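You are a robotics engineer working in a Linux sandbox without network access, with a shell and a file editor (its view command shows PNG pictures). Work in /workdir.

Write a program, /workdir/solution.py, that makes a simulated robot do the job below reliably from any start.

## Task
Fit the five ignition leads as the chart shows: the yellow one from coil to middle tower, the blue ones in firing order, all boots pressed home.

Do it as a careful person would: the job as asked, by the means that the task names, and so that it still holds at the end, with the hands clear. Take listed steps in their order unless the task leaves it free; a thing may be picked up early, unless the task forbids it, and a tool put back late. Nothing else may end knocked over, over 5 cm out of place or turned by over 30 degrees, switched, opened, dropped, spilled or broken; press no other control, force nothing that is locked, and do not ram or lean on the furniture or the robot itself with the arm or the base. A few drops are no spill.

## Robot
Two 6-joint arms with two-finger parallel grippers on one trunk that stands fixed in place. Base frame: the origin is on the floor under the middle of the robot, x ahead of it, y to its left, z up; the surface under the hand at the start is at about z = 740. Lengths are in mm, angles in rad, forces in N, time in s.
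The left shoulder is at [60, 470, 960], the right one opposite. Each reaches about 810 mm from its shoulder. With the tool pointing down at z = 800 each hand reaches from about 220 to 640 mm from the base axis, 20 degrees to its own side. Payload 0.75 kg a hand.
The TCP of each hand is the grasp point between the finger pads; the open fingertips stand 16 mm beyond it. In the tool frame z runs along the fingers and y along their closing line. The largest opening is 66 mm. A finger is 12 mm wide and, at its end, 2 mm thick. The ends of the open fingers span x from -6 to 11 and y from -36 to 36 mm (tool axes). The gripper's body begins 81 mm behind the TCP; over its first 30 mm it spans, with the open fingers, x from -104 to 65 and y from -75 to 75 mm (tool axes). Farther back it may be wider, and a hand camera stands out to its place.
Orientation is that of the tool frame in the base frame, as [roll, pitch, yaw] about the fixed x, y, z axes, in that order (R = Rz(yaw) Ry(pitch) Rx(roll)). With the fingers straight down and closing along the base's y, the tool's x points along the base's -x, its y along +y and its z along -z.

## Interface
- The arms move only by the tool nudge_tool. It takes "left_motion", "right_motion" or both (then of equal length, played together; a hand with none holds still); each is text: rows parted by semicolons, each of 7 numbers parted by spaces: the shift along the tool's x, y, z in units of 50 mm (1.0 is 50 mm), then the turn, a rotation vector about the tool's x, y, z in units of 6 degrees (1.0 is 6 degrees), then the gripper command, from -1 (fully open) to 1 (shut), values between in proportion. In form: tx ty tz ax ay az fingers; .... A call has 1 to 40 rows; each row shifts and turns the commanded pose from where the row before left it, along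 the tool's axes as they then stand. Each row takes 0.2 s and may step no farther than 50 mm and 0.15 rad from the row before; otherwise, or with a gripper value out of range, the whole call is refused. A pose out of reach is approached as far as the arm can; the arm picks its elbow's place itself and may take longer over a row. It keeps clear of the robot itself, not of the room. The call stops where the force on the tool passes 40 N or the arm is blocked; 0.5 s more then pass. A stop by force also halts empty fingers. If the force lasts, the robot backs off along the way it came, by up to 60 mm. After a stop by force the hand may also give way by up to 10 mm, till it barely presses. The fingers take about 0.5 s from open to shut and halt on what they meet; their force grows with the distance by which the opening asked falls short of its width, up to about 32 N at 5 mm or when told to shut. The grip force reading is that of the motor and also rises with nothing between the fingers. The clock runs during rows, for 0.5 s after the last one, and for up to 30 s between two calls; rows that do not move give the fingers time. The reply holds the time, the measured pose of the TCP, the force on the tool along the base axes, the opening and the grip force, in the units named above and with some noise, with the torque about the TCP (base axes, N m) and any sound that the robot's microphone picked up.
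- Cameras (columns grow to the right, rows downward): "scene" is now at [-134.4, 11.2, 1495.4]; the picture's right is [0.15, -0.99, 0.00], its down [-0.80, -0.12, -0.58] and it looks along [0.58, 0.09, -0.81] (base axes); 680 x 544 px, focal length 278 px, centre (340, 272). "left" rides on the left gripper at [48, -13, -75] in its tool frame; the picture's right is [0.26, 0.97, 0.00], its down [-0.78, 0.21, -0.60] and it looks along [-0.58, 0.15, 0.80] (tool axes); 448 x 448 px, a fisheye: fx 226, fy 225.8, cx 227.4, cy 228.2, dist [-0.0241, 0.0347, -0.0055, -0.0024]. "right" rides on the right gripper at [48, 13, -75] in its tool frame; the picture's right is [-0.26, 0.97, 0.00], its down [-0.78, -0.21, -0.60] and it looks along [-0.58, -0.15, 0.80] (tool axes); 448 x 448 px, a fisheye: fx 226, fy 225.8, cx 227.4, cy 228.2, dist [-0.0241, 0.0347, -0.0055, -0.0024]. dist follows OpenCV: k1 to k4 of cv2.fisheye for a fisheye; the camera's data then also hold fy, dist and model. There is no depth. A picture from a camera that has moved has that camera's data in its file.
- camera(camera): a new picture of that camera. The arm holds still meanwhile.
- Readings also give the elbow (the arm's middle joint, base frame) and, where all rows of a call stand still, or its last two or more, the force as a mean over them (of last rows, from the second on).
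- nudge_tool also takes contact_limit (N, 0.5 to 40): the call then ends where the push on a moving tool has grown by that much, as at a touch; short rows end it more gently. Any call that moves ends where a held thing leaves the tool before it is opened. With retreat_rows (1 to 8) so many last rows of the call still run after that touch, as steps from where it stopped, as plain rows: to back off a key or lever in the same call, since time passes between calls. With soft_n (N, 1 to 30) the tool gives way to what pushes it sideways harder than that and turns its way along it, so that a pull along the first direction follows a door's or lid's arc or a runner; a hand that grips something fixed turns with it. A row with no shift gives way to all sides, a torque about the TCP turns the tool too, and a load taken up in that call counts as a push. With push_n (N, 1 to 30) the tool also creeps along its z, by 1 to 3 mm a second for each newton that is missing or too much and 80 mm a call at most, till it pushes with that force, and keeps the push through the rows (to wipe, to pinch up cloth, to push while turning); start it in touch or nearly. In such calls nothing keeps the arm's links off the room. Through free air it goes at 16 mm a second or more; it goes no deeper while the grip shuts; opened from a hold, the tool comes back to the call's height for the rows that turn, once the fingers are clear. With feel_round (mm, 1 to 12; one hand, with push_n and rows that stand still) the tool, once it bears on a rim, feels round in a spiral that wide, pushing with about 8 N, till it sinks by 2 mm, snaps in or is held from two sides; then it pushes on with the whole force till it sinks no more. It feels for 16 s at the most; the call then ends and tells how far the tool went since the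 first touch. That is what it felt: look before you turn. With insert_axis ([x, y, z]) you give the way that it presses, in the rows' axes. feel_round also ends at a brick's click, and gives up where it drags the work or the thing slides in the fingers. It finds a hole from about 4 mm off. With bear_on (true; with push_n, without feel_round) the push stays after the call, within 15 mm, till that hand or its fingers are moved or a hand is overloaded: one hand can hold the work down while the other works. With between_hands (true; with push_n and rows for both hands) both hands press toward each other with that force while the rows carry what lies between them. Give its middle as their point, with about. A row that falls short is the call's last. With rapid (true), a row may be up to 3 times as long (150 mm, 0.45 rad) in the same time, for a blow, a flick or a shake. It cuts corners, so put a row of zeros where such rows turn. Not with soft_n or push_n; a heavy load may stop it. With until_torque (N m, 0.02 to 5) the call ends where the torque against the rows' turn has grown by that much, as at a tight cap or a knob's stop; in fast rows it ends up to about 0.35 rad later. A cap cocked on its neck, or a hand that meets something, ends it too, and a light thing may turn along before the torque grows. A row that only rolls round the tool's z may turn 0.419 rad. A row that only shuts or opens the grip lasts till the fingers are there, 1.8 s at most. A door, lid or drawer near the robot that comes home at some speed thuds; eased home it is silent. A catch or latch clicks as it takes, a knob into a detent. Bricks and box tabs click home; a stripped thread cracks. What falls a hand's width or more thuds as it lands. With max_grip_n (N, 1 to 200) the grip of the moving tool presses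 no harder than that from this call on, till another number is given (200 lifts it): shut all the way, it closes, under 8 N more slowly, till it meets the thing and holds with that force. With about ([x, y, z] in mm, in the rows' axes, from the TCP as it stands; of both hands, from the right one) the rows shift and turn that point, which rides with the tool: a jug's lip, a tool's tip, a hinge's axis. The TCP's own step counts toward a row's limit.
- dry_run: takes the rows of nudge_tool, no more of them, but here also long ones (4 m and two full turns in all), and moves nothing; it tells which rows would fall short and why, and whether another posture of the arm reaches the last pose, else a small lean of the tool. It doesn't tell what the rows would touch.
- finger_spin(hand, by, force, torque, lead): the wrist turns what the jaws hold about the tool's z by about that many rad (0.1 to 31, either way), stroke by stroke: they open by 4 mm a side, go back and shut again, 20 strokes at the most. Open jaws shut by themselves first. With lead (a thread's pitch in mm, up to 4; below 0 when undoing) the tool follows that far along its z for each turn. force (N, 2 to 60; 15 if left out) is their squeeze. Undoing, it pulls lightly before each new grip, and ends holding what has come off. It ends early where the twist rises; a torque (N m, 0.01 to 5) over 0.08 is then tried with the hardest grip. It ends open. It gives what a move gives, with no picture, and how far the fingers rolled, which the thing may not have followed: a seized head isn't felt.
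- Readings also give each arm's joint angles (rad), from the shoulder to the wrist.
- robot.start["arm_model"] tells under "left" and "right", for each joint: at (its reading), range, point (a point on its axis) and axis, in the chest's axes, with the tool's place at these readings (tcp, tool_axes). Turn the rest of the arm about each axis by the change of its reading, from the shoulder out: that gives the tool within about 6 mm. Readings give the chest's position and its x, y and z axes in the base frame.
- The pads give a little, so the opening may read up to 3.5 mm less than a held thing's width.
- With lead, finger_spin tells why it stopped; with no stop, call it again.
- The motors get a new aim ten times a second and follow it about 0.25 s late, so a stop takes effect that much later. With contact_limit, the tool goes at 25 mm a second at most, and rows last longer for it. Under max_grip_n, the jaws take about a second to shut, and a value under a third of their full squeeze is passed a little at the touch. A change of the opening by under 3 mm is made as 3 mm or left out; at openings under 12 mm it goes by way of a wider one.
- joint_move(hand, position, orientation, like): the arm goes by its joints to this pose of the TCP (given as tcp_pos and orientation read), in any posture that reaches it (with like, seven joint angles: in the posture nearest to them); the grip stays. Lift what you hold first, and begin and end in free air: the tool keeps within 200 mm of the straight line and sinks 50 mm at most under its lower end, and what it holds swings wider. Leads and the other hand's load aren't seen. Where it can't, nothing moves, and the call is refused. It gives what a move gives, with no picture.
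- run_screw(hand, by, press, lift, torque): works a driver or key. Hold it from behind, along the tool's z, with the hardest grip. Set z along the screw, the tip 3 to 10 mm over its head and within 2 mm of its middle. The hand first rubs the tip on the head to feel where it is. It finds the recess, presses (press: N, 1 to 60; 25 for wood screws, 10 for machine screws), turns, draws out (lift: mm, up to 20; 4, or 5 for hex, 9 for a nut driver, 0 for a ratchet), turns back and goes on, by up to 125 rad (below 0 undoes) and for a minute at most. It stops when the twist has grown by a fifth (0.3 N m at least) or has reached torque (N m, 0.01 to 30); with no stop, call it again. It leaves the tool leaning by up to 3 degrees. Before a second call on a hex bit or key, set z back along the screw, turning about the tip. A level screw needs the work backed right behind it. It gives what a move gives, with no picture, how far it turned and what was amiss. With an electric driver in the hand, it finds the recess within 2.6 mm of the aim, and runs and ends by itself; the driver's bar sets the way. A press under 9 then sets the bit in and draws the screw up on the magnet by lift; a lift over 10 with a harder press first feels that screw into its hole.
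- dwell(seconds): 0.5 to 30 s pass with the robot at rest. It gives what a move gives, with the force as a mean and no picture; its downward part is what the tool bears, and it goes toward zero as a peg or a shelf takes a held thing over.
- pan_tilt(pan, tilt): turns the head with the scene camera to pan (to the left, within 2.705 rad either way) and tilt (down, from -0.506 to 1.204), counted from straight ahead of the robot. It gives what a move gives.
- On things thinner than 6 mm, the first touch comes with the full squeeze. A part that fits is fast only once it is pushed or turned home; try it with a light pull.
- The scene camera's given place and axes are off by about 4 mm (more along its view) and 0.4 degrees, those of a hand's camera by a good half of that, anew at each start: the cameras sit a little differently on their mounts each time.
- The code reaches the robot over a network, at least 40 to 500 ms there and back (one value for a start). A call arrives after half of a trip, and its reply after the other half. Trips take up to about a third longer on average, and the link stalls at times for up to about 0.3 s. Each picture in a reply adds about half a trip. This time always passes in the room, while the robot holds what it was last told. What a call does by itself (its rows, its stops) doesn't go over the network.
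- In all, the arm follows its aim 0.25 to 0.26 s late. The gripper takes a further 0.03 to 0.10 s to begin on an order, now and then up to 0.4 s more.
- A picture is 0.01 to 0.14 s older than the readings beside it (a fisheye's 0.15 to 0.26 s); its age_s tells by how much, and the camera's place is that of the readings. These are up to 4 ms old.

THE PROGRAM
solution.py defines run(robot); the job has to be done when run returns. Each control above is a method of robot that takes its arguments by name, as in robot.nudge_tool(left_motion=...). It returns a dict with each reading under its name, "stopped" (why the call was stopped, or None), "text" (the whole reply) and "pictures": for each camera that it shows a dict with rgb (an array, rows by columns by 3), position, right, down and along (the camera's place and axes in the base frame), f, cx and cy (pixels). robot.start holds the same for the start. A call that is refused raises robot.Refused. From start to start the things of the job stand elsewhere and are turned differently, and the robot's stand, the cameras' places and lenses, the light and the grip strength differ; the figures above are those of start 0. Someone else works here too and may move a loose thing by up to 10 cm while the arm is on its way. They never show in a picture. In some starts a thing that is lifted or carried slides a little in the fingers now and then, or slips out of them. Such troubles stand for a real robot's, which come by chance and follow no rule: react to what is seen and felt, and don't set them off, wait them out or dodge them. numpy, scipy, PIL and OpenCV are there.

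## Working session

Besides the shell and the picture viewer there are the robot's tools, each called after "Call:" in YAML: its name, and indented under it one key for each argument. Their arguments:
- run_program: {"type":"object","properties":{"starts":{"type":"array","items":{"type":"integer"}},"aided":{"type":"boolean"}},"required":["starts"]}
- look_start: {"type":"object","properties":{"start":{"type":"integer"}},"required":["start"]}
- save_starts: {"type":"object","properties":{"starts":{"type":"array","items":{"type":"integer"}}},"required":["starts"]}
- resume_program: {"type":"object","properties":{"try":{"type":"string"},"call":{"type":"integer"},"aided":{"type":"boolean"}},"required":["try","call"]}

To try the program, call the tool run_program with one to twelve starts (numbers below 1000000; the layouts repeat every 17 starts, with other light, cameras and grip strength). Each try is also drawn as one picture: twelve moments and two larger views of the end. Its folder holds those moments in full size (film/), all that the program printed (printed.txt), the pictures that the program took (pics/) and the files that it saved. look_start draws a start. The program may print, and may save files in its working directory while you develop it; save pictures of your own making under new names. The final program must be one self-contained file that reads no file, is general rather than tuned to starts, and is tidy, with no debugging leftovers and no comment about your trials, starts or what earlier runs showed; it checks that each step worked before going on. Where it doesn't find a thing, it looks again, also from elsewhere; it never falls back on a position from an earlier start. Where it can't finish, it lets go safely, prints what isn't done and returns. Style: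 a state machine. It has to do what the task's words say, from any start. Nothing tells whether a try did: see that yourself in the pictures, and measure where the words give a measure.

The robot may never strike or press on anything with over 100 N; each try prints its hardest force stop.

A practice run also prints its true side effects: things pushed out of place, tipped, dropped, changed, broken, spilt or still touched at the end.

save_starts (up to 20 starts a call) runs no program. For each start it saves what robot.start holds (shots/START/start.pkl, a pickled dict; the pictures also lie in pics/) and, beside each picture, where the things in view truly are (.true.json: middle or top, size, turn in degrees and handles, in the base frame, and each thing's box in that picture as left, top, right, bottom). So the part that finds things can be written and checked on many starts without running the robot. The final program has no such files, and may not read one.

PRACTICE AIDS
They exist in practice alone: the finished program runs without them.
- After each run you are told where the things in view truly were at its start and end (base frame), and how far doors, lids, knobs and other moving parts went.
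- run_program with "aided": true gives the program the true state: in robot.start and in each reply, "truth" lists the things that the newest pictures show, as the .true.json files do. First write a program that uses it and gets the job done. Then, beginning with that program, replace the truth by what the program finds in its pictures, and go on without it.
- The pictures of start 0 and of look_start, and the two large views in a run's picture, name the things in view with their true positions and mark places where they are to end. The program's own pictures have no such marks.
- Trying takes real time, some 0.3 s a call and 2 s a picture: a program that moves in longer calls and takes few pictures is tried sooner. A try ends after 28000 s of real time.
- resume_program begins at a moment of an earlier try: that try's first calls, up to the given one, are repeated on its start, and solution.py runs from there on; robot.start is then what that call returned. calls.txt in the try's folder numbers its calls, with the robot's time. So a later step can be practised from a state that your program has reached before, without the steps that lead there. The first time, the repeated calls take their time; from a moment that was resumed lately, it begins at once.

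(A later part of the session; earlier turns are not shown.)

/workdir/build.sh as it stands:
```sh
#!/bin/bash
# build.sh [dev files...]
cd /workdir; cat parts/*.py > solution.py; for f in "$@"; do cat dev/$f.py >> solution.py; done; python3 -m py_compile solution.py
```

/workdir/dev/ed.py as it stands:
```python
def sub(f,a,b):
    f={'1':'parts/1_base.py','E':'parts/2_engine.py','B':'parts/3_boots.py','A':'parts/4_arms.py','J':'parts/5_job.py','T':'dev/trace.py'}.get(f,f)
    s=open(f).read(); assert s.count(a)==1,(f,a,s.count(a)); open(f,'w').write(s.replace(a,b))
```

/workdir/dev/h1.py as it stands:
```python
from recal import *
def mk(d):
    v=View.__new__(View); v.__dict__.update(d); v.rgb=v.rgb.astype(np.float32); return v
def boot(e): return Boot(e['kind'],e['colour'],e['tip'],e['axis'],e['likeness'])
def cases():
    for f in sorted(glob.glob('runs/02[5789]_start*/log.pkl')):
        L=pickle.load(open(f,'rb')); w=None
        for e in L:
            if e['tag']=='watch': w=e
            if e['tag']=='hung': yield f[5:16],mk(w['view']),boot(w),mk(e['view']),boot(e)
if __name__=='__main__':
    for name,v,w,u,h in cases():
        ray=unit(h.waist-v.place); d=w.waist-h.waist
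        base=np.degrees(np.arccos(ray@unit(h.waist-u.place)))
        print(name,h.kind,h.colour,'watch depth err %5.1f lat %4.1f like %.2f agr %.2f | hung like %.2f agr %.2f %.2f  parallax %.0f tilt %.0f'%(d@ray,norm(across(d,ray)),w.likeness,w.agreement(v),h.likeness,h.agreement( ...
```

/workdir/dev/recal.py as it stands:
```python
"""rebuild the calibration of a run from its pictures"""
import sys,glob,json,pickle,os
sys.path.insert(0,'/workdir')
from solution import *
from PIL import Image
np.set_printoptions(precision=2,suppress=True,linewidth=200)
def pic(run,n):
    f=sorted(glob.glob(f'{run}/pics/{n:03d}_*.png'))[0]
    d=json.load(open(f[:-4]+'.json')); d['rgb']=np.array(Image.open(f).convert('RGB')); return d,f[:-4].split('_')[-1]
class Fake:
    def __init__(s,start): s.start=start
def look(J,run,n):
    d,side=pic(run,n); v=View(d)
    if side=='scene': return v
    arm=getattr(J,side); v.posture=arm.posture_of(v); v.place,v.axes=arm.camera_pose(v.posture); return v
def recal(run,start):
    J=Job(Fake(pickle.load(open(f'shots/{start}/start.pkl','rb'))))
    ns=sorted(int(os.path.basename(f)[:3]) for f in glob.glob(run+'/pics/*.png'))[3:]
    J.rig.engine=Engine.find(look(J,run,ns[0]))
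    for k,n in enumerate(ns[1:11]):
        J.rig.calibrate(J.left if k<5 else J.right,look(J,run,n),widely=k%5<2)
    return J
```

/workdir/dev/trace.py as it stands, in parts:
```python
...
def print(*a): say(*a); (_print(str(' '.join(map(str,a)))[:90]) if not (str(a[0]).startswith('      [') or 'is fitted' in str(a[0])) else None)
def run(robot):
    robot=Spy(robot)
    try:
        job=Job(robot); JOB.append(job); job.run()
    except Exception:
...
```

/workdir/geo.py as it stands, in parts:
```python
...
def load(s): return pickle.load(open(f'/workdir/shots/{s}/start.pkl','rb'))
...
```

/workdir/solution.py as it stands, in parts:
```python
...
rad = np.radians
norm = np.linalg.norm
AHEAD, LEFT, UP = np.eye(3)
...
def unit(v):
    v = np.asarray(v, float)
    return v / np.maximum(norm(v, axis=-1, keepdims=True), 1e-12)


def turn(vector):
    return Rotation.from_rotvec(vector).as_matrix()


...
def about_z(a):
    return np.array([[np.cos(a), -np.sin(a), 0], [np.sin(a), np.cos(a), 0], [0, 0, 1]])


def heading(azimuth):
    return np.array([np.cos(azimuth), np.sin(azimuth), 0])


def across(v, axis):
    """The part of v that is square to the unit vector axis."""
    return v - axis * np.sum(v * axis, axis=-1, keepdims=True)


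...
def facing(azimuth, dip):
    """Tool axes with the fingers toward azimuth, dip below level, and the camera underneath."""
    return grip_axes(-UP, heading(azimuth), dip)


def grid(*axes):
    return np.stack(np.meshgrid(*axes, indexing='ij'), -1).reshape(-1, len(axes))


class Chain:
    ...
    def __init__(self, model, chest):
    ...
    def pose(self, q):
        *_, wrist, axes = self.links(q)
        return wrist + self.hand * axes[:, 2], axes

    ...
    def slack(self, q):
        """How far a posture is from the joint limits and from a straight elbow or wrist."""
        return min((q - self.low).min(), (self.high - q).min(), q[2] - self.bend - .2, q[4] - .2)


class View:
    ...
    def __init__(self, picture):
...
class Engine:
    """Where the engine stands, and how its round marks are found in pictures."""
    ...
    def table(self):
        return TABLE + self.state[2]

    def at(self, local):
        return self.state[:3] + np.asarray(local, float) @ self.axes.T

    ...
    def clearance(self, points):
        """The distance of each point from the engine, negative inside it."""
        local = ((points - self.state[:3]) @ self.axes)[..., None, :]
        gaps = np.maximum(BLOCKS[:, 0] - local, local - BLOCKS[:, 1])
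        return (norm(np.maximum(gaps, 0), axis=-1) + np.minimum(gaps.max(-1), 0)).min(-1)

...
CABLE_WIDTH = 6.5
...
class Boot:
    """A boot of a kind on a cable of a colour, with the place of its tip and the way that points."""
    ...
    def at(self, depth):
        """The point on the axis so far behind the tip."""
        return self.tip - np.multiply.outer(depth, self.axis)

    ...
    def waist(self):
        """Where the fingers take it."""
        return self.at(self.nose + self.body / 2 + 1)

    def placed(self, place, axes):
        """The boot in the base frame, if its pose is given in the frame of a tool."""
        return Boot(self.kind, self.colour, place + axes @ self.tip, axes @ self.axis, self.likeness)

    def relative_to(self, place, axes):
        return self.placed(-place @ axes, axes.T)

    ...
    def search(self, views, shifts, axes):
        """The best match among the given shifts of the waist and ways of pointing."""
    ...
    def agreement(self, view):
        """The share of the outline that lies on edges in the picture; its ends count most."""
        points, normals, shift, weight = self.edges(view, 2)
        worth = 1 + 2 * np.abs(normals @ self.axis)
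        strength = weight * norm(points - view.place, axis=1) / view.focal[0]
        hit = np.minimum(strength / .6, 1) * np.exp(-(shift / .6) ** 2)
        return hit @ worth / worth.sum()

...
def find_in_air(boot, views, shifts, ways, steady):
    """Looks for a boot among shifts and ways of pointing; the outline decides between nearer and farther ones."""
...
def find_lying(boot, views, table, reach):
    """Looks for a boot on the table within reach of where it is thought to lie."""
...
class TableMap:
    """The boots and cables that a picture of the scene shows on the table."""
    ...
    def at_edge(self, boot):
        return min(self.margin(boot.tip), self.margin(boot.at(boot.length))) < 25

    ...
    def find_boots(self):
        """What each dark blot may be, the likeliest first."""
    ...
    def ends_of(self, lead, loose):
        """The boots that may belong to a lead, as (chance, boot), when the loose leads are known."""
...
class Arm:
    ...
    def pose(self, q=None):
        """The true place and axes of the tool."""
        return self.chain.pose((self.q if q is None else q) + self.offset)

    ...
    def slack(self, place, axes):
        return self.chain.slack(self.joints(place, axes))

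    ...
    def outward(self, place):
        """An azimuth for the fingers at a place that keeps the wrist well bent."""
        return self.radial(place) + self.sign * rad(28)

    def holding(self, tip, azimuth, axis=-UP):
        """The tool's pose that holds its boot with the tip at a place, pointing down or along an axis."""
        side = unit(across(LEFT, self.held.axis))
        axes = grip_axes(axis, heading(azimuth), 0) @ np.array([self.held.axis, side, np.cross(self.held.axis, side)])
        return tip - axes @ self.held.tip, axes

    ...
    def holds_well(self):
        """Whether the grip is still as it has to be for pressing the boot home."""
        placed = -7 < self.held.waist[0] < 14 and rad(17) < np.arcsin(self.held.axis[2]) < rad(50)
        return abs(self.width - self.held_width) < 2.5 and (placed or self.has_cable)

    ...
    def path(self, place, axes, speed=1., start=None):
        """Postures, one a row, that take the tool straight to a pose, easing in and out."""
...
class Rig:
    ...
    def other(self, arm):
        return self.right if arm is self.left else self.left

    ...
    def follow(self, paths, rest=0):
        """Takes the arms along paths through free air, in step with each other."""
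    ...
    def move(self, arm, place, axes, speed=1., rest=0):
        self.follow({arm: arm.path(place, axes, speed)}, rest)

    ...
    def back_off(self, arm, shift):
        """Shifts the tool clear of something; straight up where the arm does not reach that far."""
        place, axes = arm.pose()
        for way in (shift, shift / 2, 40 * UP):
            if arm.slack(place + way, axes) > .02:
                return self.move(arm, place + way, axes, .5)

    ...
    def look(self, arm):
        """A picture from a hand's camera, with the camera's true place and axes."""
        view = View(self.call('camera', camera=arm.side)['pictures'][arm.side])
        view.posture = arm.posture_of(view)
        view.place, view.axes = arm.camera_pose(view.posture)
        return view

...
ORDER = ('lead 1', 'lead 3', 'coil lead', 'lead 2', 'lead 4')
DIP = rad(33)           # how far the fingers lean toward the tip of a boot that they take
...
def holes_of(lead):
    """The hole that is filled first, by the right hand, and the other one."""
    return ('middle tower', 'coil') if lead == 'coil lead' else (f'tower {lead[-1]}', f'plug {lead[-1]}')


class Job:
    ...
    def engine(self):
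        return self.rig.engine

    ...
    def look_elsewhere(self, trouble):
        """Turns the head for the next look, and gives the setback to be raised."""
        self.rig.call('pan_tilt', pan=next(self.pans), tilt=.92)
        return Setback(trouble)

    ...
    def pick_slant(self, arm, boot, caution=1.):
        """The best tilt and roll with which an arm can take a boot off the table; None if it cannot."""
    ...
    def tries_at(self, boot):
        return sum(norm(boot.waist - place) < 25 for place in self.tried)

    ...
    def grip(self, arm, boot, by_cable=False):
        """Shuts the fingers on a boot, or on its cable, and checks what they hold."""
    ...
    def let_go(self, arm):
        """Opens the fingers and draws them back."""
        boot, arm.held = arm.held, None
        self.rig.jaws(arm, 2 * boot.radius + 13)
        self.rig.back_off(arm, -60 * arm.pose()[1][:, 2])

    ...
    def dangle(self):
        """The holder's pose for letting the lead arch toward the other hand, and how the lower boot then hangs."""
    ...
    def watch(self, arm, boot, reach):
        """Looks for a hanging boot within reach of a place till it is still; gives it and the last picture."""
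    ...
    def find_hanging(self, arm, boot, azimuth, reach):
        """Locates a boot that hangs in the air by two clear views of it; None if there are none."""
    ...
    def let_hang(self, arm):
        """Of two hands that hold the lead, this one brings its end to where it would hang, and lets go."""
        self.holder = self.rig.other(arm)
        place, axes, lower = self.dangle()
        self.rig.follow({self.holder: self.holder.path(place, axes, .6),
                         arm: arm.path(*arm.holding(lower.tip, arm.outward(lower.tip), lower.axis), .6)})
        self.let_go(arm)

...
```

View /workdir/view/b.png

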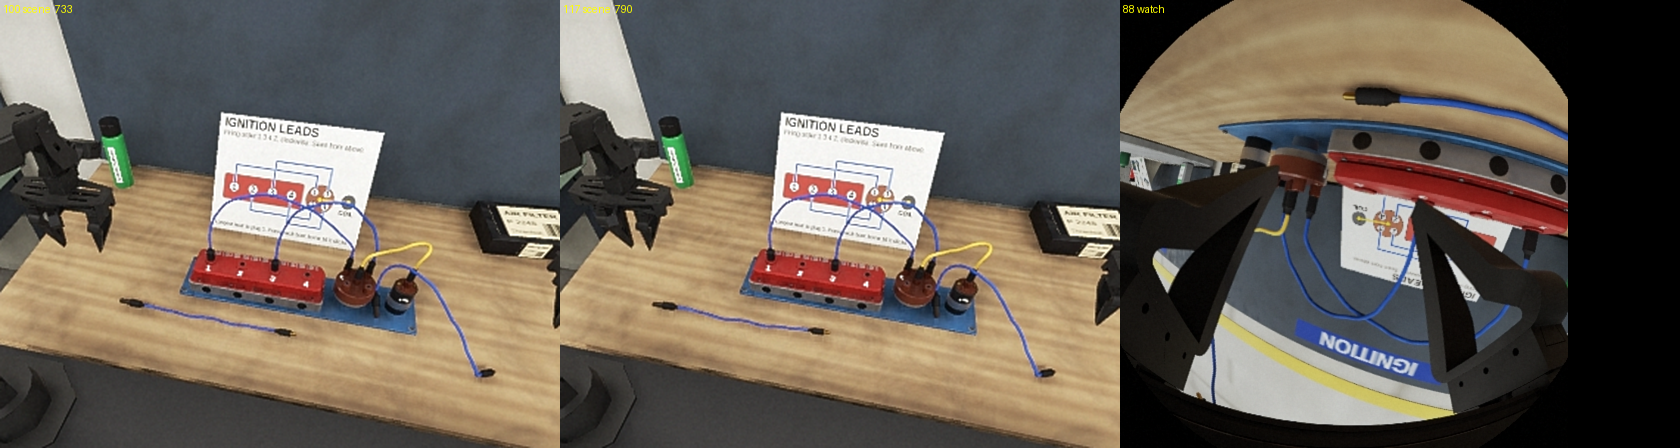

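View /workdir/view/a.png

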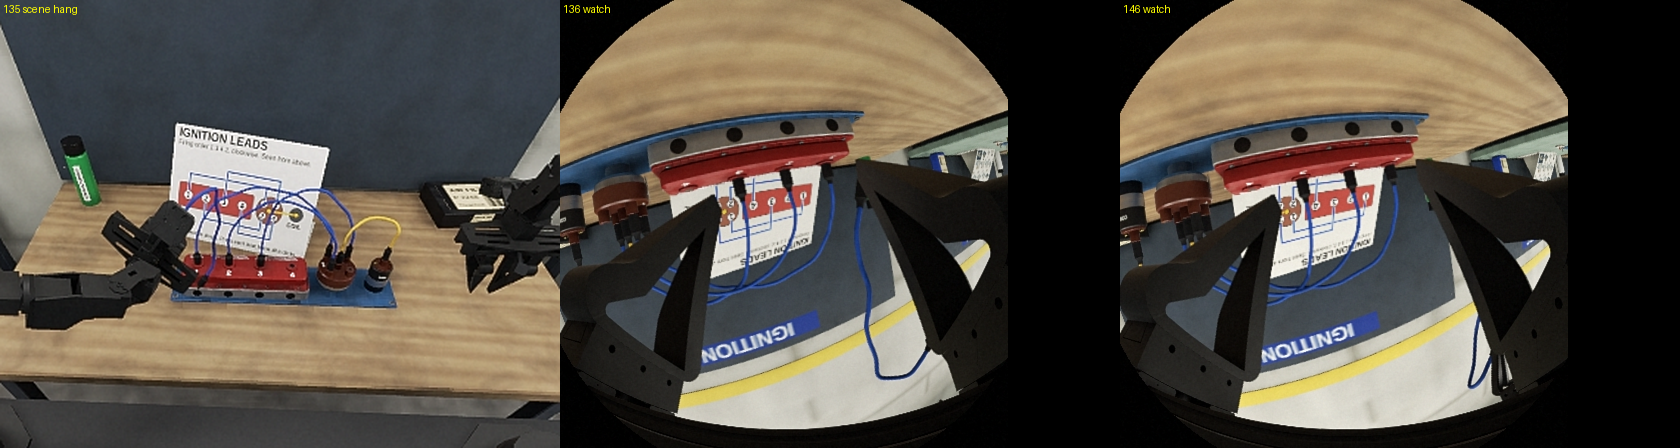

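```bash
cd /workdir && PYTHONPATH=dev python3 - <<'EOF'
from ed import sub
sub('B', '''    """Looks for a boot on the table within reach of where it is thought to lie."""
    steps = np.arange(-reach, reach + 1, 1.5)
    way = np.arctan2(boot.axis[1], boot.axis[0])
    found = boot.search(views, grid(steps, steps, [table + boot.radius - boot.waist[2]]),
                        [heading(way + rad(a)) for a in range(-24, 25, 6)])
''', '''    """Looks for a boot on the table within reach of where it is thought to lie; every way round if in doubt."""
    steps = np.arange(-reach, reach + 1, 1.5)
    way, span = np.arctan2(boot.axis[1], boot.axis[0]), 24 if boot.likeness > CLEAR else 180
    found = boot.search(views, grid(steps, steps, [table + boot.radius - boot.waist[2]]),
                        [heading(way + rad(a)) for a in range(-span, span + 1, 6)])
''')
sub('B', "CABLE_WIDTH = 6.5\n", "CLEAR, FAINT = .62, .35     # the likeness of a boot that is plain to see on the table, and of one that is not\n")
sub('B', "    def __init__(self, view, engine):\n        self.view = view\n", "    def __init__(self, view, engine, least):\n        self.view = view\n")
sub('B', "[boot for boot in self.find_boots() if", "[boot for boot in self.find_boots(least) if")
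sub('B', '''    def find_boots(self):
        """What each dark blot may be, the likeliest first."""''', '''    def find_boots(self, least):
        """What each dark blot may be, the likeliest first, down to a least likeness."""''')
sub('B', "boot.likeness > max(.62, best - .06)", "boot.likeness > max(least, best - .06)")
sub('J', "return TableMap(view, self.engine)", "return TableMap(view, self.engine, self.least)")
sub('J', "        self.setbacks = 0\n", "        self.least = CLEAR      # the likeness from which a blot on the table counts as a boot\n        self.setbacks = 0\n")
sub('J', '''        urgent = [(2., boot) for boot in table.boots if table.at_edge(boot) and self.tries_at(boot) < 2]
        options = []
        for chance, boot in urgent + table.ends_of(self.lead, self.todo):
''', '''        urgent = [(2., boot) for boot in table.boots
                  if boot.likeness > CLEAR and table.at_edge(boot) and self.tries_at(boot) < 2]
        likely = [(chance, boot) for chance, boot in table.ends_of(self.lead, self.todo) if chance > .03]
        options = []
        for chance, boot in urgent + likely:
''')
sub('J', '''        if not options:
            raise self.look_elsewhere(f'no boot''', '''        if not options:
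            self.least = FAINT
            raise self.look_elsewhere(f'no boot''')
sub('J', '''            boot = find_lying(boot, [rig.look(arm)], self.engine.table, reach)
            if boot.likeness < .72:
''', '''            view = rig.look(arm)
            boot = find_lying(boot, [view], self.engine.table, reach)
            if boot.likeness < .72 and boot.likeness + boot.agreement(view) < .95:
''')
sub('J', '''        self.grip(arm, boot)
        if self.landing:
''', '''        self.grip(arm, boot)
        self.least = CLEAR
        if self.landing:
''')
sub('J', "        if not -4.5 < width - (CABLE_WIDTH if by_cable else 2 * boot.radius) < 1.5:\n",
         "        if not (EMPTY < width < 8 if by_cable else -4.5 < width - 2 * boot.radius < 1.5):\n")
sub('J', "if arm.width < 2 or self.strikes > 5:   # lost,", "if arm.width < EMPTY or self.strikes > 5:   # lost,")
sub('J', "SUNK = 6.5 ", "EMPTY = 1               # fingers that shut further than this hold nothing\nSUNK = 6.5 ")
sub('J', '''        The boot stays level till its cable leads the right way, so that this passes under the gripper.
        """
        self.holder = arm
        place, axes, _ = self.dangle()
        if norm(arm.pose()[0] - place) > 30:
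            way_up''', '''        A boot from the table stays level till its cable leads the right way, so that this passes under the gripper.
        An upright one goes straight up first, since the loose end may have fallen in between the towers.
        """
        self.holder, now = arm, arm.pose()[0]
        place, axes, _ = self.dangle()
        if norm(now - place) > 30 and arm.boot().axis[2] < -.7:
            tops = np.linspace(np.r_[now[:2], place[2] + 60], place, 8)
            self.rig.move(arm, next((top for top in tops if arm.slack(top, axes) > .15), place), axes, .4)
        elif norm(now - place) > 30:
            way_up''')
sub('J', '''        """Looks for a hanging boot within reach of a place till it is still; gives it and the last picture."""
        steps = np.linspace(-reach, reach, 37)
        shifts = grid(steps, steps, steps[5:-5])
        last = None
        for _ in range(12):
            view = self.rig.look(arm)
            ways = [turn(lean * unit(boot.waist - view.place)) @ boot.axis for lean in rad([0, -12, 12, -24, 24])]
            found = find_in_air(boot, [view], shifts, ways, rad(5))
''', '''        """Looks for a hanging boot till it is still, within reach of a place: ahead, aside and above.

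        Gives the boot and the last picture.
        """
        steps = grid(*(np.linspace(-size, size, count) for size, count in zip(reach, (28, 41, 29))))
        last = None
        for _ in range(12):
            view = self.rig.look(arm)
            ray = unit(across(boot.waist - view.place, UP))
            ways = [turn(lean * ray) @ boot.axis for lean in rad(np.arange(-36, 37, 12))]
            found = find_in_air(boot, [view], steps @ np.array([ray, np.cross(UP, ray), UP]), ways, rad(5))
''')
sub('J', '''    def catch(self):
        """The free hand takes the lower end."""
        arm, lower = self.rig.other(self.holder), self.dangle()[2]
        azimuth = arm.outward(lower.tip)
        boot = self.find_hanging(arm, lower, azimuth, 50)
        if boot is None:
''', '''    def bring_round(self, arm, lower, azimuth):
        """Looks farther afield for the lower boot of a bent lead, and shifts the holder till that hangs in its place."""
        for side in -arm.sign * np.array([1, 0, -1]):
            self.rig.move(arm, lower.waist + about_z(azimuth) @ (-85, 25 * side, 45),
                          facing(azimuth + rad(15) * side, DIP), .6, rest=1)
            found, _ = self.watch(arm, lower.placed(about_z(azimuth) @ (30, 90 * side, 5), np.eye(3)), (95, 60, 45))
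            if found.likeness > .56 and self.engine.clearance(found.waist) > 0:
                shift = across(lower.waist - found.waist, UP)
                self.rig.back_off(arm, -40 * heading(azimuth) + 20 * UP)
                place, axes = self.holder.pose()
                self.rig.move(self.holder, place + shift, axes, .2)
                return self.find_hanging(arm, found.placed(shift, np.eye(3)), azimuth, (50, 50, 30))
        return None

    def catch(self):
        """The free hand takes the lower end."""
        arm, lower = self.rig.other(self.holder), self.dangle()[2]
        azimuth = arm.outward(lower.tip)
        boot = self.find_hanging(arm, lower, azimuth, (55, 55, 38)) or self.bring_round(arm, lower, azimuth)
        if boot is None:
''')
sub('J', "self.find_hanging(right, left.boot(), azimuth, 25)", "self.find_hanging(right, left.boot(), azimuth, (25, 25, 20))")
sub('J', '''    def let_hang(self, arm):
        """Of two hands that hold the lead, this one brings its end to where it would hang, and lets go."""
        self.holder = self.rig.other(arm)
        place, axes, lower = self.dangle()
        self.rig.follow({self.holder: self.holder.path(place, axes, .6),
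                         arm: arm.path(*arm.holding(lower.tip, arm.outward(lower.tip), lower.axis), .6)})
        self.let_go(arm)

    def turn_over(self):
        """Hangs the lead from the other hand, so that the first can take its end anew."""
        self.let_hang(self.holder)
        return self.catch
''', '''    def turn_over(self):
        """Hangs the lead from the other hand, so that the first can take its end anew."""
        arm, self.holder = self.holder, self.rig.other(self.holder)
        place, axes, lower = self.dangle()
        self.rig.follow({self.holder: self.holder.path(place, axes, .6),
                         arm: arm.path(*arm.holding(lower.tip, arm.outward(lower.tip), lower.axis), .6)})
        self.let_go(arm)
        return self.catch
''')
sub('J', '''        if len(self.busy) == 2:
            if self.plugged:
                self.let_go(self.left)
            else:
                self.let_hang(self.left if self.right.holds_well() else self.right)
        arm, = self.busy
''', '''        if len(self.busy) == 2:
            if not self.plugged:
                shift = (self.lane - min(arm.pose()[0][0] for arm in rig.arms)) * AHEAD
                rig.follow({arm: arm.path(arm.pose()[0] + shift, arm.pose()[1], .5) for arm in rig.arms})
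            self.let_go(min(rig.arms, key=lambda arm: arm.pose()[0][2] + 70 * (arm.holds_well() and not arm.has_cable)))
        arm, = self.busy
''')
EOF
./build.sh; awk 'length > 120 {print FILENAME": "FNR": "length}' solution.py
cat > dev/t3.py <<'EOF'
from h1 import *
run='runs/034_start2'; J=recal(run,2); L=pickle.load(open(run+'/log.pkl','rb'))
J.seated=[h for l in ORDER[:3] for h in holes_of(l)]
for i in (73,100,117):
    T=TableMap(mk(L[i]['view']),J.engine,FAINT)
    print(i,[(b.kind,b.colour,b.waist.round(),round(float(b.likeness),2)) for b in T.boots])
    for c,b in T.ends_of(J.lead,J.todo): print('   ',round(c,2),b.kind,b.waist,b.axis,[J.pick_slant(a,b) and np.degrees(J.pick_slant(a,b)) for a in J.rig.arms])
def go(J,L,ids,holder,kind):
    J.holder=holder; holder.held=Boot(kind,'blue',(26,0,19),(.85,0,.53)); lower=J.dangle()[2]; arm=J.rig.other(holder); az=arm.outward(lower.tip)
    J.rig.call=lambda *a,**k:None
    for i in ids:
        J.rig.look=lambda a: mk(L[i]['view'])
        out=[]
        for b,r in [(lower,(55,55,38))]+[(lower.placed(about_z(az)@(30,90*s,5),np.eye(3)),(95,60,45)) for s in -arm.sign*np.array([1,0,-1])]:
            f,_=J.watch(arm,b,r); out.append(((f.waist-lower.waist).round(),round(float(f.likeness),2),round(float(J.engine.clearance(f.waist)))))
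        print(i,out)
go(J,L,(77,78,79,80,81,87,90,91),J.right,'tower'); go(J,L,(104,105,107,108),J.left,'plug')
run='runs/034_start6'; J=recal(run,6); L=pickle.load(open(run+'/log.pkl','rb')); J.seated=[h for l in ORDER[:4] for h in holes_of(l)]
go(J,L,(136,137,138,139,140,146,149,150),J.left,'plug')
EOF
python3 dev/t3.py | sed 's/array//g'
```

```text
solution.py: 1290: 121
73 [('plug', 'blue', ([403., 388., 749.]), 0.94), ('plug', 'blue', ([321., -67., 749.]), 0.93), ('tower', 'blue', ([ 358., -476.,  749.]), 0.89), ('tower', 'blue', ([398.,  16., 749.]), 0.86), ('plug', 'blue', ([598., 606., 749.]), 0.42), ('tower', 'blue', ([570., 648., 749.]), 0.36), ('tower', 'yellow', ([570., 648., 749.]), 0.36)]
    0.0 plug [403.   388.5  749.12] [0. 1. 0.] [([32.,  0.]), None]
    1.0 plug [321.   -67.   749.12] [0.5  0.87 0.  ] [([-20.,   0.]), ([18.,  7.])]
    0.0 plug [597.5  606.   749.12] [-0.87 -0.5   0.  ] [([8., 0.]), None]
    1.0 tower [ 358.5  -475.5   749.12] [ 0.97 -0.26  0.  ] [None, ([8., 0.])]
    0.0 tower [398.    15.5  749.12] [-0. -1.  0.] [([32.,  0.]), ([-5.,  0.])]
    0.0 tower [570.   647.5  749.12] [-0.71 -0.71  0.  ] [([8., 0.]), None]
100 [('plug', 'blue', ([403., 388., 749.]), 0.94), ('tower', 'blue', ([398.,  16., 749.]), 0.86), ('tower', 'blue', ([ 394., -442.,  749.]), 0.61), ('plug', 'blue', ([598., 576., 749.]), 0.42), ('plug', 'blue', ([ 588., -630.,  749.]), 0.4)]
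    0.0 plug [403.   388.5  749.12] [0. 1. 0.] [([32.,  0.]), None]
    0.5 plug [597.5  576.   749.12] [-0.87 -0.5   0.  ] [([8., 0.]), None]
    0.5 plug [ 588.5  -630.    749.12] [-0.87  0.5   0.  ] [None, ([8., 0.])]
    0.0 tower [398.    15.5  749.12] [-0. -1.  0.] [([32.,  0.]), ([-5.,  0.])]
    0.12 tower [ 394.   -442.5   749.12] [ 0.38 -0.92  0.  ] [None, ([32.,  0.])]
117 [('plug', 'blue', ([380., 451., 749.]), 0.92), ('tower', 'blue', ([386.,  78., 749.]), 0.85), ('tower', 'blue', ([ 394., -442.,  749.]), 0.61), ('plug', 'blue', ([604., 608., 749.]), 0.44), ('plug', 'blue', ([ 600., -592.,  749.]), 0.38)]
    0.0 plug [380.5  451.   749.12] [0. 1. 0.] [([32.,  0.]), None]
    0.5 plug [603.5  608.   749.12] [-0.92 -0.38  0.  ] [([-5.,  0.]), None]
    0.5 plug [ 599.5  -592.    749.12] [-0.92  0.38  0.  ] [None, ([8., 0.])]
    0.0 tower [386.    77.5  749.12] [-0. -1.  0.] [([32.,  0.]), ([-20.,   0.])]
    0.12 tower [ 394.   -442.5   749.12] [ 0.38 -0.92  0.  ] [None, ([32.,  0.])]
77 [(([  6., -39.,  11.]), 0.51, 112), (([ 64., -83.,  14.]), 0.6, 52), (([ 65., -84.,  14.]), 0.59, 51), (([166.,  81.,  42.]), 0.39, 10)]
78 [(([  8., -30.,   3.]), 0.55, 107), (([  8., -30.,   3.]), 0.55, 106), (([ 86., -97.,  14.]), 0.65, 30), (([-28., 112.,  45.]), 0.38, 158)]
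79 [(([  5., -48.,   2.]), 0.55, 110), (([ 101., -110.,   17.]), 0.66, 15), (([  85., -100.,   14.]), 0.58, 31), (([77., 68., 32.]), 0.5, 60)]
80 [(([-11.,  14.,   8.]), 0.4, 126), (([-3., 11.,  7.]), 0.43, 118), (([140., -73.,  -4.]), 0.56, 14), (([157.,  73., -27.]), 0.65, -4)]
81 [(([ 11., -58.,  19.]), 0.57, 108), (([ 12., -58.,  19.]), 0.57, 108), (([ 11., -57.,  19.]), 0.57, 109), (([159.,  75., -26.]), 0.67, -3)]
87 [(([-18.,  -5.,  -1.]), 0.41, 130), (([-17.,  -6.,  -1.]), 0.43, 129), (([ 84., -50.,  -4.]), 0.46, 41), (([149.,  81.,  46.]), 0.43, 13)]
90 [(([-7., 14.,  7.]), 0.45, 122), (([-24.,  23.,   8.]), 0.43, 138), (([-7., 14.,  7.]), 0.46, 123), (([155.,  73., -26.]), 0.64, -7)]
91 [(([-22., -17.,  10.]), 0.25, 137), (([   7., -126.,   41.]), 0.51, 110), (([ 100., -100.,    3.]), 0.53, 16), (([154.,  74., -26.]), 0.64, -8)]
104 [(([ 45.,  12., -15.]), 0.24, 66), (([ -3., 179.,  -0.]), 0.29, 115), (([116.,  45., -21.]), 0.55, 17), (([ 88., -85.,  49.]), 0.25, 37)]
105 [(([-41.,  25.,   8.]), 0.32, 155), (([-63.,  12.,  12.]), 0.34, 176), (([126.,  47., -24.]), 0.47, 12), (([  76., -117.,   54.]), 0.31, 45)]
107 [(([31., -3., 10.]), 0.27, 89), (([ -1., 136.,  17.]), 0.26, 120), (([108.,  36., -18.]), 0.49, 20), (([  72., -127.,   -2.]), 0.2, 44)]
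108 [(([-13., -41.,  39.]), 0.24, 142), (([ 31., 143.,  20.]), 0.38, 96), (([127.,  52., -19.]), 0.4, 10), (([  67., -120.,    1.]), 0.48, 49)]
136 [(([27., 63., -8.]), 0.39, 123), (([15., 90., 22.]), 0.42, 146), (([148., -10., -17.]), 0.63, 21), (([154.,  -9., -21.]), 0.65, 17)]
137 [(([-33.,  46.,  10.]), 0.33, 185), (([-28.,  48.,   9.]), 0.48, 180), (([-33.,  46.,  10.]), 0.31, 185), (([155., -12., -21.]), 0.5, 17)]
138 [(([ 25.,  69., -21.]), 0.4, 120), (([ 75., 132.,  26.]), 0.8, 97), (([149.,  -8., -20.]), 0.52, 18), (([139.,  -9., -22.]), 0.5, 18)]
139 [(([-36.,  -5.,  17.]), 0.37, 190), (([-8., 22., 20.]), 0.19, 166), (([-6., 21., 28.]), 0.23, 167), (([158., -13., -17.]), 0.54, 20)]
140 [(([-0., 64.,  3.]), 0.42, 153), (([ 79., 133.,  24.]), 0.74, 93), (([149.,  -7., -16.]), 0.64, 22), (([ 101., -133.,    2.]), 0.35, 62)]
146 [(([25., 56., -8.]), 0.39, 125), (([ 66.,  78., -14.]), 0.36, 86), (([148., -11., -17.]), 0.61, 21), (([149., -11., -17.]), 0.63, 21)]
149 [(([-64., -24.,  18.]), 0.32, 216), (([ 25., 185.,  -7.]), 0.21, 126), (([36., 59., 16.]), 0.2, 124), (([148., -16., -19.]), 0.62, 19)]
150 [(([ 4., 66.,  4.]), 0.4, 149), (([121., 120., -13.]), 0.46, 37), (([148.,  -7., -16.]), 0.66, 23), (([134.,  -8., -16.]), 0.62, 26)]
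```

```bash
cd /workdir && PYTHONPATH=dev python3 - <<'EOF'
from ed import sub
sub('B', "CLEAR, FAINT = .62, .35 ", "CLEAR, FAINT = .62, .48 ")
sub('J', '''            found = find_in_air(boot, [view], steps @ np.array([ray, np.cross(UP, ray), UP]), ways, rad(5))
''', '''            shifts = steps @ np.array([ray, np.cross(UP, ray), UP])
            found = find_in_air(boot, [view], shifts[self.engine.clearance(boot.waist + shifts) > 40], ways, rad(5))
''')
sub('J', '''        """Looks farther afield for the lower boot of a bent lead, and shifts the holder till that hangs in its place."""
        for side in -arm.sign * np.array([1, 0, -1]):
            self.rig.move(arm, lower.waist + about_z(azimuth) @ (-85, 25 * side, 45),
                          facing(azimuth + rad(15) * side, DIP), .6, rest=1)
            found, _ = self.watch(arm, lower.placed(about_z(azimuth) @ (30, 90 * side, 5), np.eye(3)), (95, 60, 45))
            if found.likeness > .56 and self.engine.clearance(found.waist) > 0:
                shift = across(lower.waist - found.waist, UP)
                self.rig.back_off(arm, -40 * heading(azimuth) + 20 * UP)
                place, axes = self.holder.pose()
                self.rig.move(self.holder, place + shift, axes, .2)
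                return self.find_hanging(arm, found.placed(shift, np.eye(3)), azimuth, (50, 50, 30))
        return None
''', '''        """Looks farther afield for the lower boot of a bent lead, and has the holder bring it to its place."""
        rig, sightings = self.rig, []
        for side in (-arm.sign, 0, arm.sign):
            stand = lower.waist + about_z(azimuth) @ (-85, 25 * side, 45)
            rig.move(arm, stand, facing(azimuth + rad(15) * side, DIP), .6, rest=1)
            sightings.append(self.watch(arm, lower.shifted(about_z(azimuth) @ (30, 90 * side, 5)), (95, 60, 45))[0])
        found = max(sightings, key=lambda boot: boot.likeness)
        if found.likeness < .56:
            return None
        shift = across(lower.waist - found.waist, UP)
        place, axes = self.holder.pose()
        rig.move(self.holder, place + .85 * shift, axes, .2)
        return self.find_hanging(arm, found.shifted(.85 * shift), azimuth, (50, 50, 30))
''')
sub('B', '''    def relative_to(self, place, axes):''', '''    def shifted(self, shift):
        return self.placed(shift, np.eye(3))

    def relative_to(self, place, axes):''')
EOF
./build.sh; awk 'length > 120 {print FILENAME": "FNR": "length}' solution.py; python3 dev/t3.py | sed 's/array//g' | tail -20; python3 - <<'EOF'
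import sys; sys.path.insert(0,'/workdir')
from solution import *
E=Engine(525,-130,0); print(E.clearance(E.at(np.array([[-120,80,862],[-150,100,860]]))))
EOF
```

```text
77 [(([  6., -39.,  11.]), 0.51, 112), (([ 64., -83.,  14.]), 0.6, 52), (([ 65., -84.,  14.]), 0.59, 51), (([112.,  83.,  38.]), 0.4, 26)]
78 [(([  8., -30.,   3.]), 0.55, 107), (([  8., -30.,   3.]), 0.55, 106), (([ 85., -96.,  14.]), 0.66, 31), (([-28., 112.,  45.]), 0.38, 158)]
79 [(([  5., -48.,   2.]), 0.55, 110), (([ 56., -81.,  10.]), 0.57, 60), (([ 57., -81.,  10.]), 0.55, 60), (([44., 67., 24.]), 0.53, 88)]
80 [(([-11.,  14.,   8.]), 0.4, 126), (([-3., 11.,  7.]), 0.43, 118), (([130., -66.,  -2.]), 0.49, 21), (([-21.,  22.,   5.]), 0.42, 134)]
81 [(([ 11., -58.,  19.]), 0.57, 108), (([ 64., -89.,  18.]), 0.6, 52), (([ 11., -57.,  19.]), 0.57, 109), (([-24.,  50.,  48.]), 0.44, 157)]
87 [(([-18.,  -5.,  -1.]), 0.41, 130), (([-17.,  -6.,  -1.]), 0.43, 129), (([ 81., -49.,  -4.]), 0.44, 43), (([76., 87., 46.]), 0.4, 63)]
90 [(([-7., 14.,  7.]), 0.45, 122), (([-24.,  23.,   8.]), 0.43, 138), (([-7., 13.,  7.]), 0.45, 122), (([107.,  79., -19.]), 0.42, 19)]
91 [(([-22., -17.,  10.]), 0.25, 137), (([   7., -126.,   41.]), 0.51, 110), (([-97., -25.,  43.]), 0.48, 219), (([68., 57., 53.]), 0.29, 73)]
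104 [(([ 45.,  12., -15.]), 0.24, 66), (([ -3., 179.,  -0.]), 0.29, 115), (([106.,  41., -20.]), 0.47, 18), (([ 42., -84.,  40.]), 0.16, 76)]
105 [(([-41.,  25.,   8.]), 0.32, 155), (([-63.,  12.,  12.]), 0.34, 176), (([-50.,  26.,  17.]), 0.29, 166), (([  61., -120.,   55.]), 0.38, 60)]
107 [(([31., -3., 10.]), 0.27, 89), (([ -1., 136.,  17.]), 0.26, 120), (([ 99.,  31., -16.]), 0.38, 23), (([  44., -129.,    6.]), 0.19, 72)]
108 [(([-13., -41.,  39.]), 0.24, 142), (([ 31., 143.,  20.]), 0.38, 96), (([ 96.,  42., -16.]), 0.32, 24), (([  44., -109.,    6.]), 0.47, 72)]
136 [(([27., 63., -8.]), 0.39, 123), (([15., 90., 22.]), 0.42, 146), (([135., -12., -18.]), 0.61, 24), (([139., -12., -15.]), 0.59, 25)]
137 [(([-33.,  46.,  10.]), 0.33, 185), (([-28.,  48.,   9.]), 0.48, 180), (([-33.,  46.,  10.]), 0.31, 185), (([ -25., -113.,   49.]), 0.27, 188)]
138 [(([ 25.,  69., -21.]), 0.4, 120), (([ 75., 132.,  26.]), 0.8, 97), (([ 36.,  75., -22.]), 0.4, 109), (([116., -12., -24.]), 0.43, 34)]
139 [(([-36.,  -5.,  17.]), 0.37, 190), (([-8., 22., 20.]), 0.19, 166), (([-6., 21., 28.]), 0.23, 167), (([130., -20., -14.]), 0.55, 29)]
140 [(([-0., 64.,  3.]), 0.42, 153), (([ 79., 133.,  24.]), 0.74, 93), (([140.,  -7., -14.]), 0.6, 25), (([ 50., -10.,  -6.]), 0.35, 102)]
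146 [(([25., 56., -8.]), 0.39, 125), (([ 66.,  78., -14.]), 0.36, 86), (([125., -14., -20.]), 0.44, 29), (([140., -12., -16.]), 0.62, 24)]
149 [(([-64., -24.,  18.]), 0.32, 216), (([ 25., 185.,  -7.]), 0.21, 126), (([36., 59., 16.]), 0.2, 124), (([131., -20., -15.]), 0.6, 28)]
150 [(([ 4., 66.,  4.]), 0.4, 149), (([121., 120., -13.]), 0.46, 37), (([134.,  -8., -13.]), 0.59, 29), (([134.,  -8., -16.]), 0.62, 26)]
[ 88.19297024 114.58621209]
```

```bash
cd /workdir && wc -l parts/*.py && ls runs | tail -20
```

```text
  184 parts/1_base.py
  144 parts/2_engine.py
  316 parts/3_boots.py
  304 parts/4_arms.py
  716 parts/5_job.py
 1664 total
027_start11
027_start7
027_start9
028_start10
028_start11
028_start16
028_start8
029_start0
029_start12
029_start14
029_start15
030_start103
030_start104
030_start105
030_start106
030_start107
030_start108
031_start107
034_start2
034_start6
```

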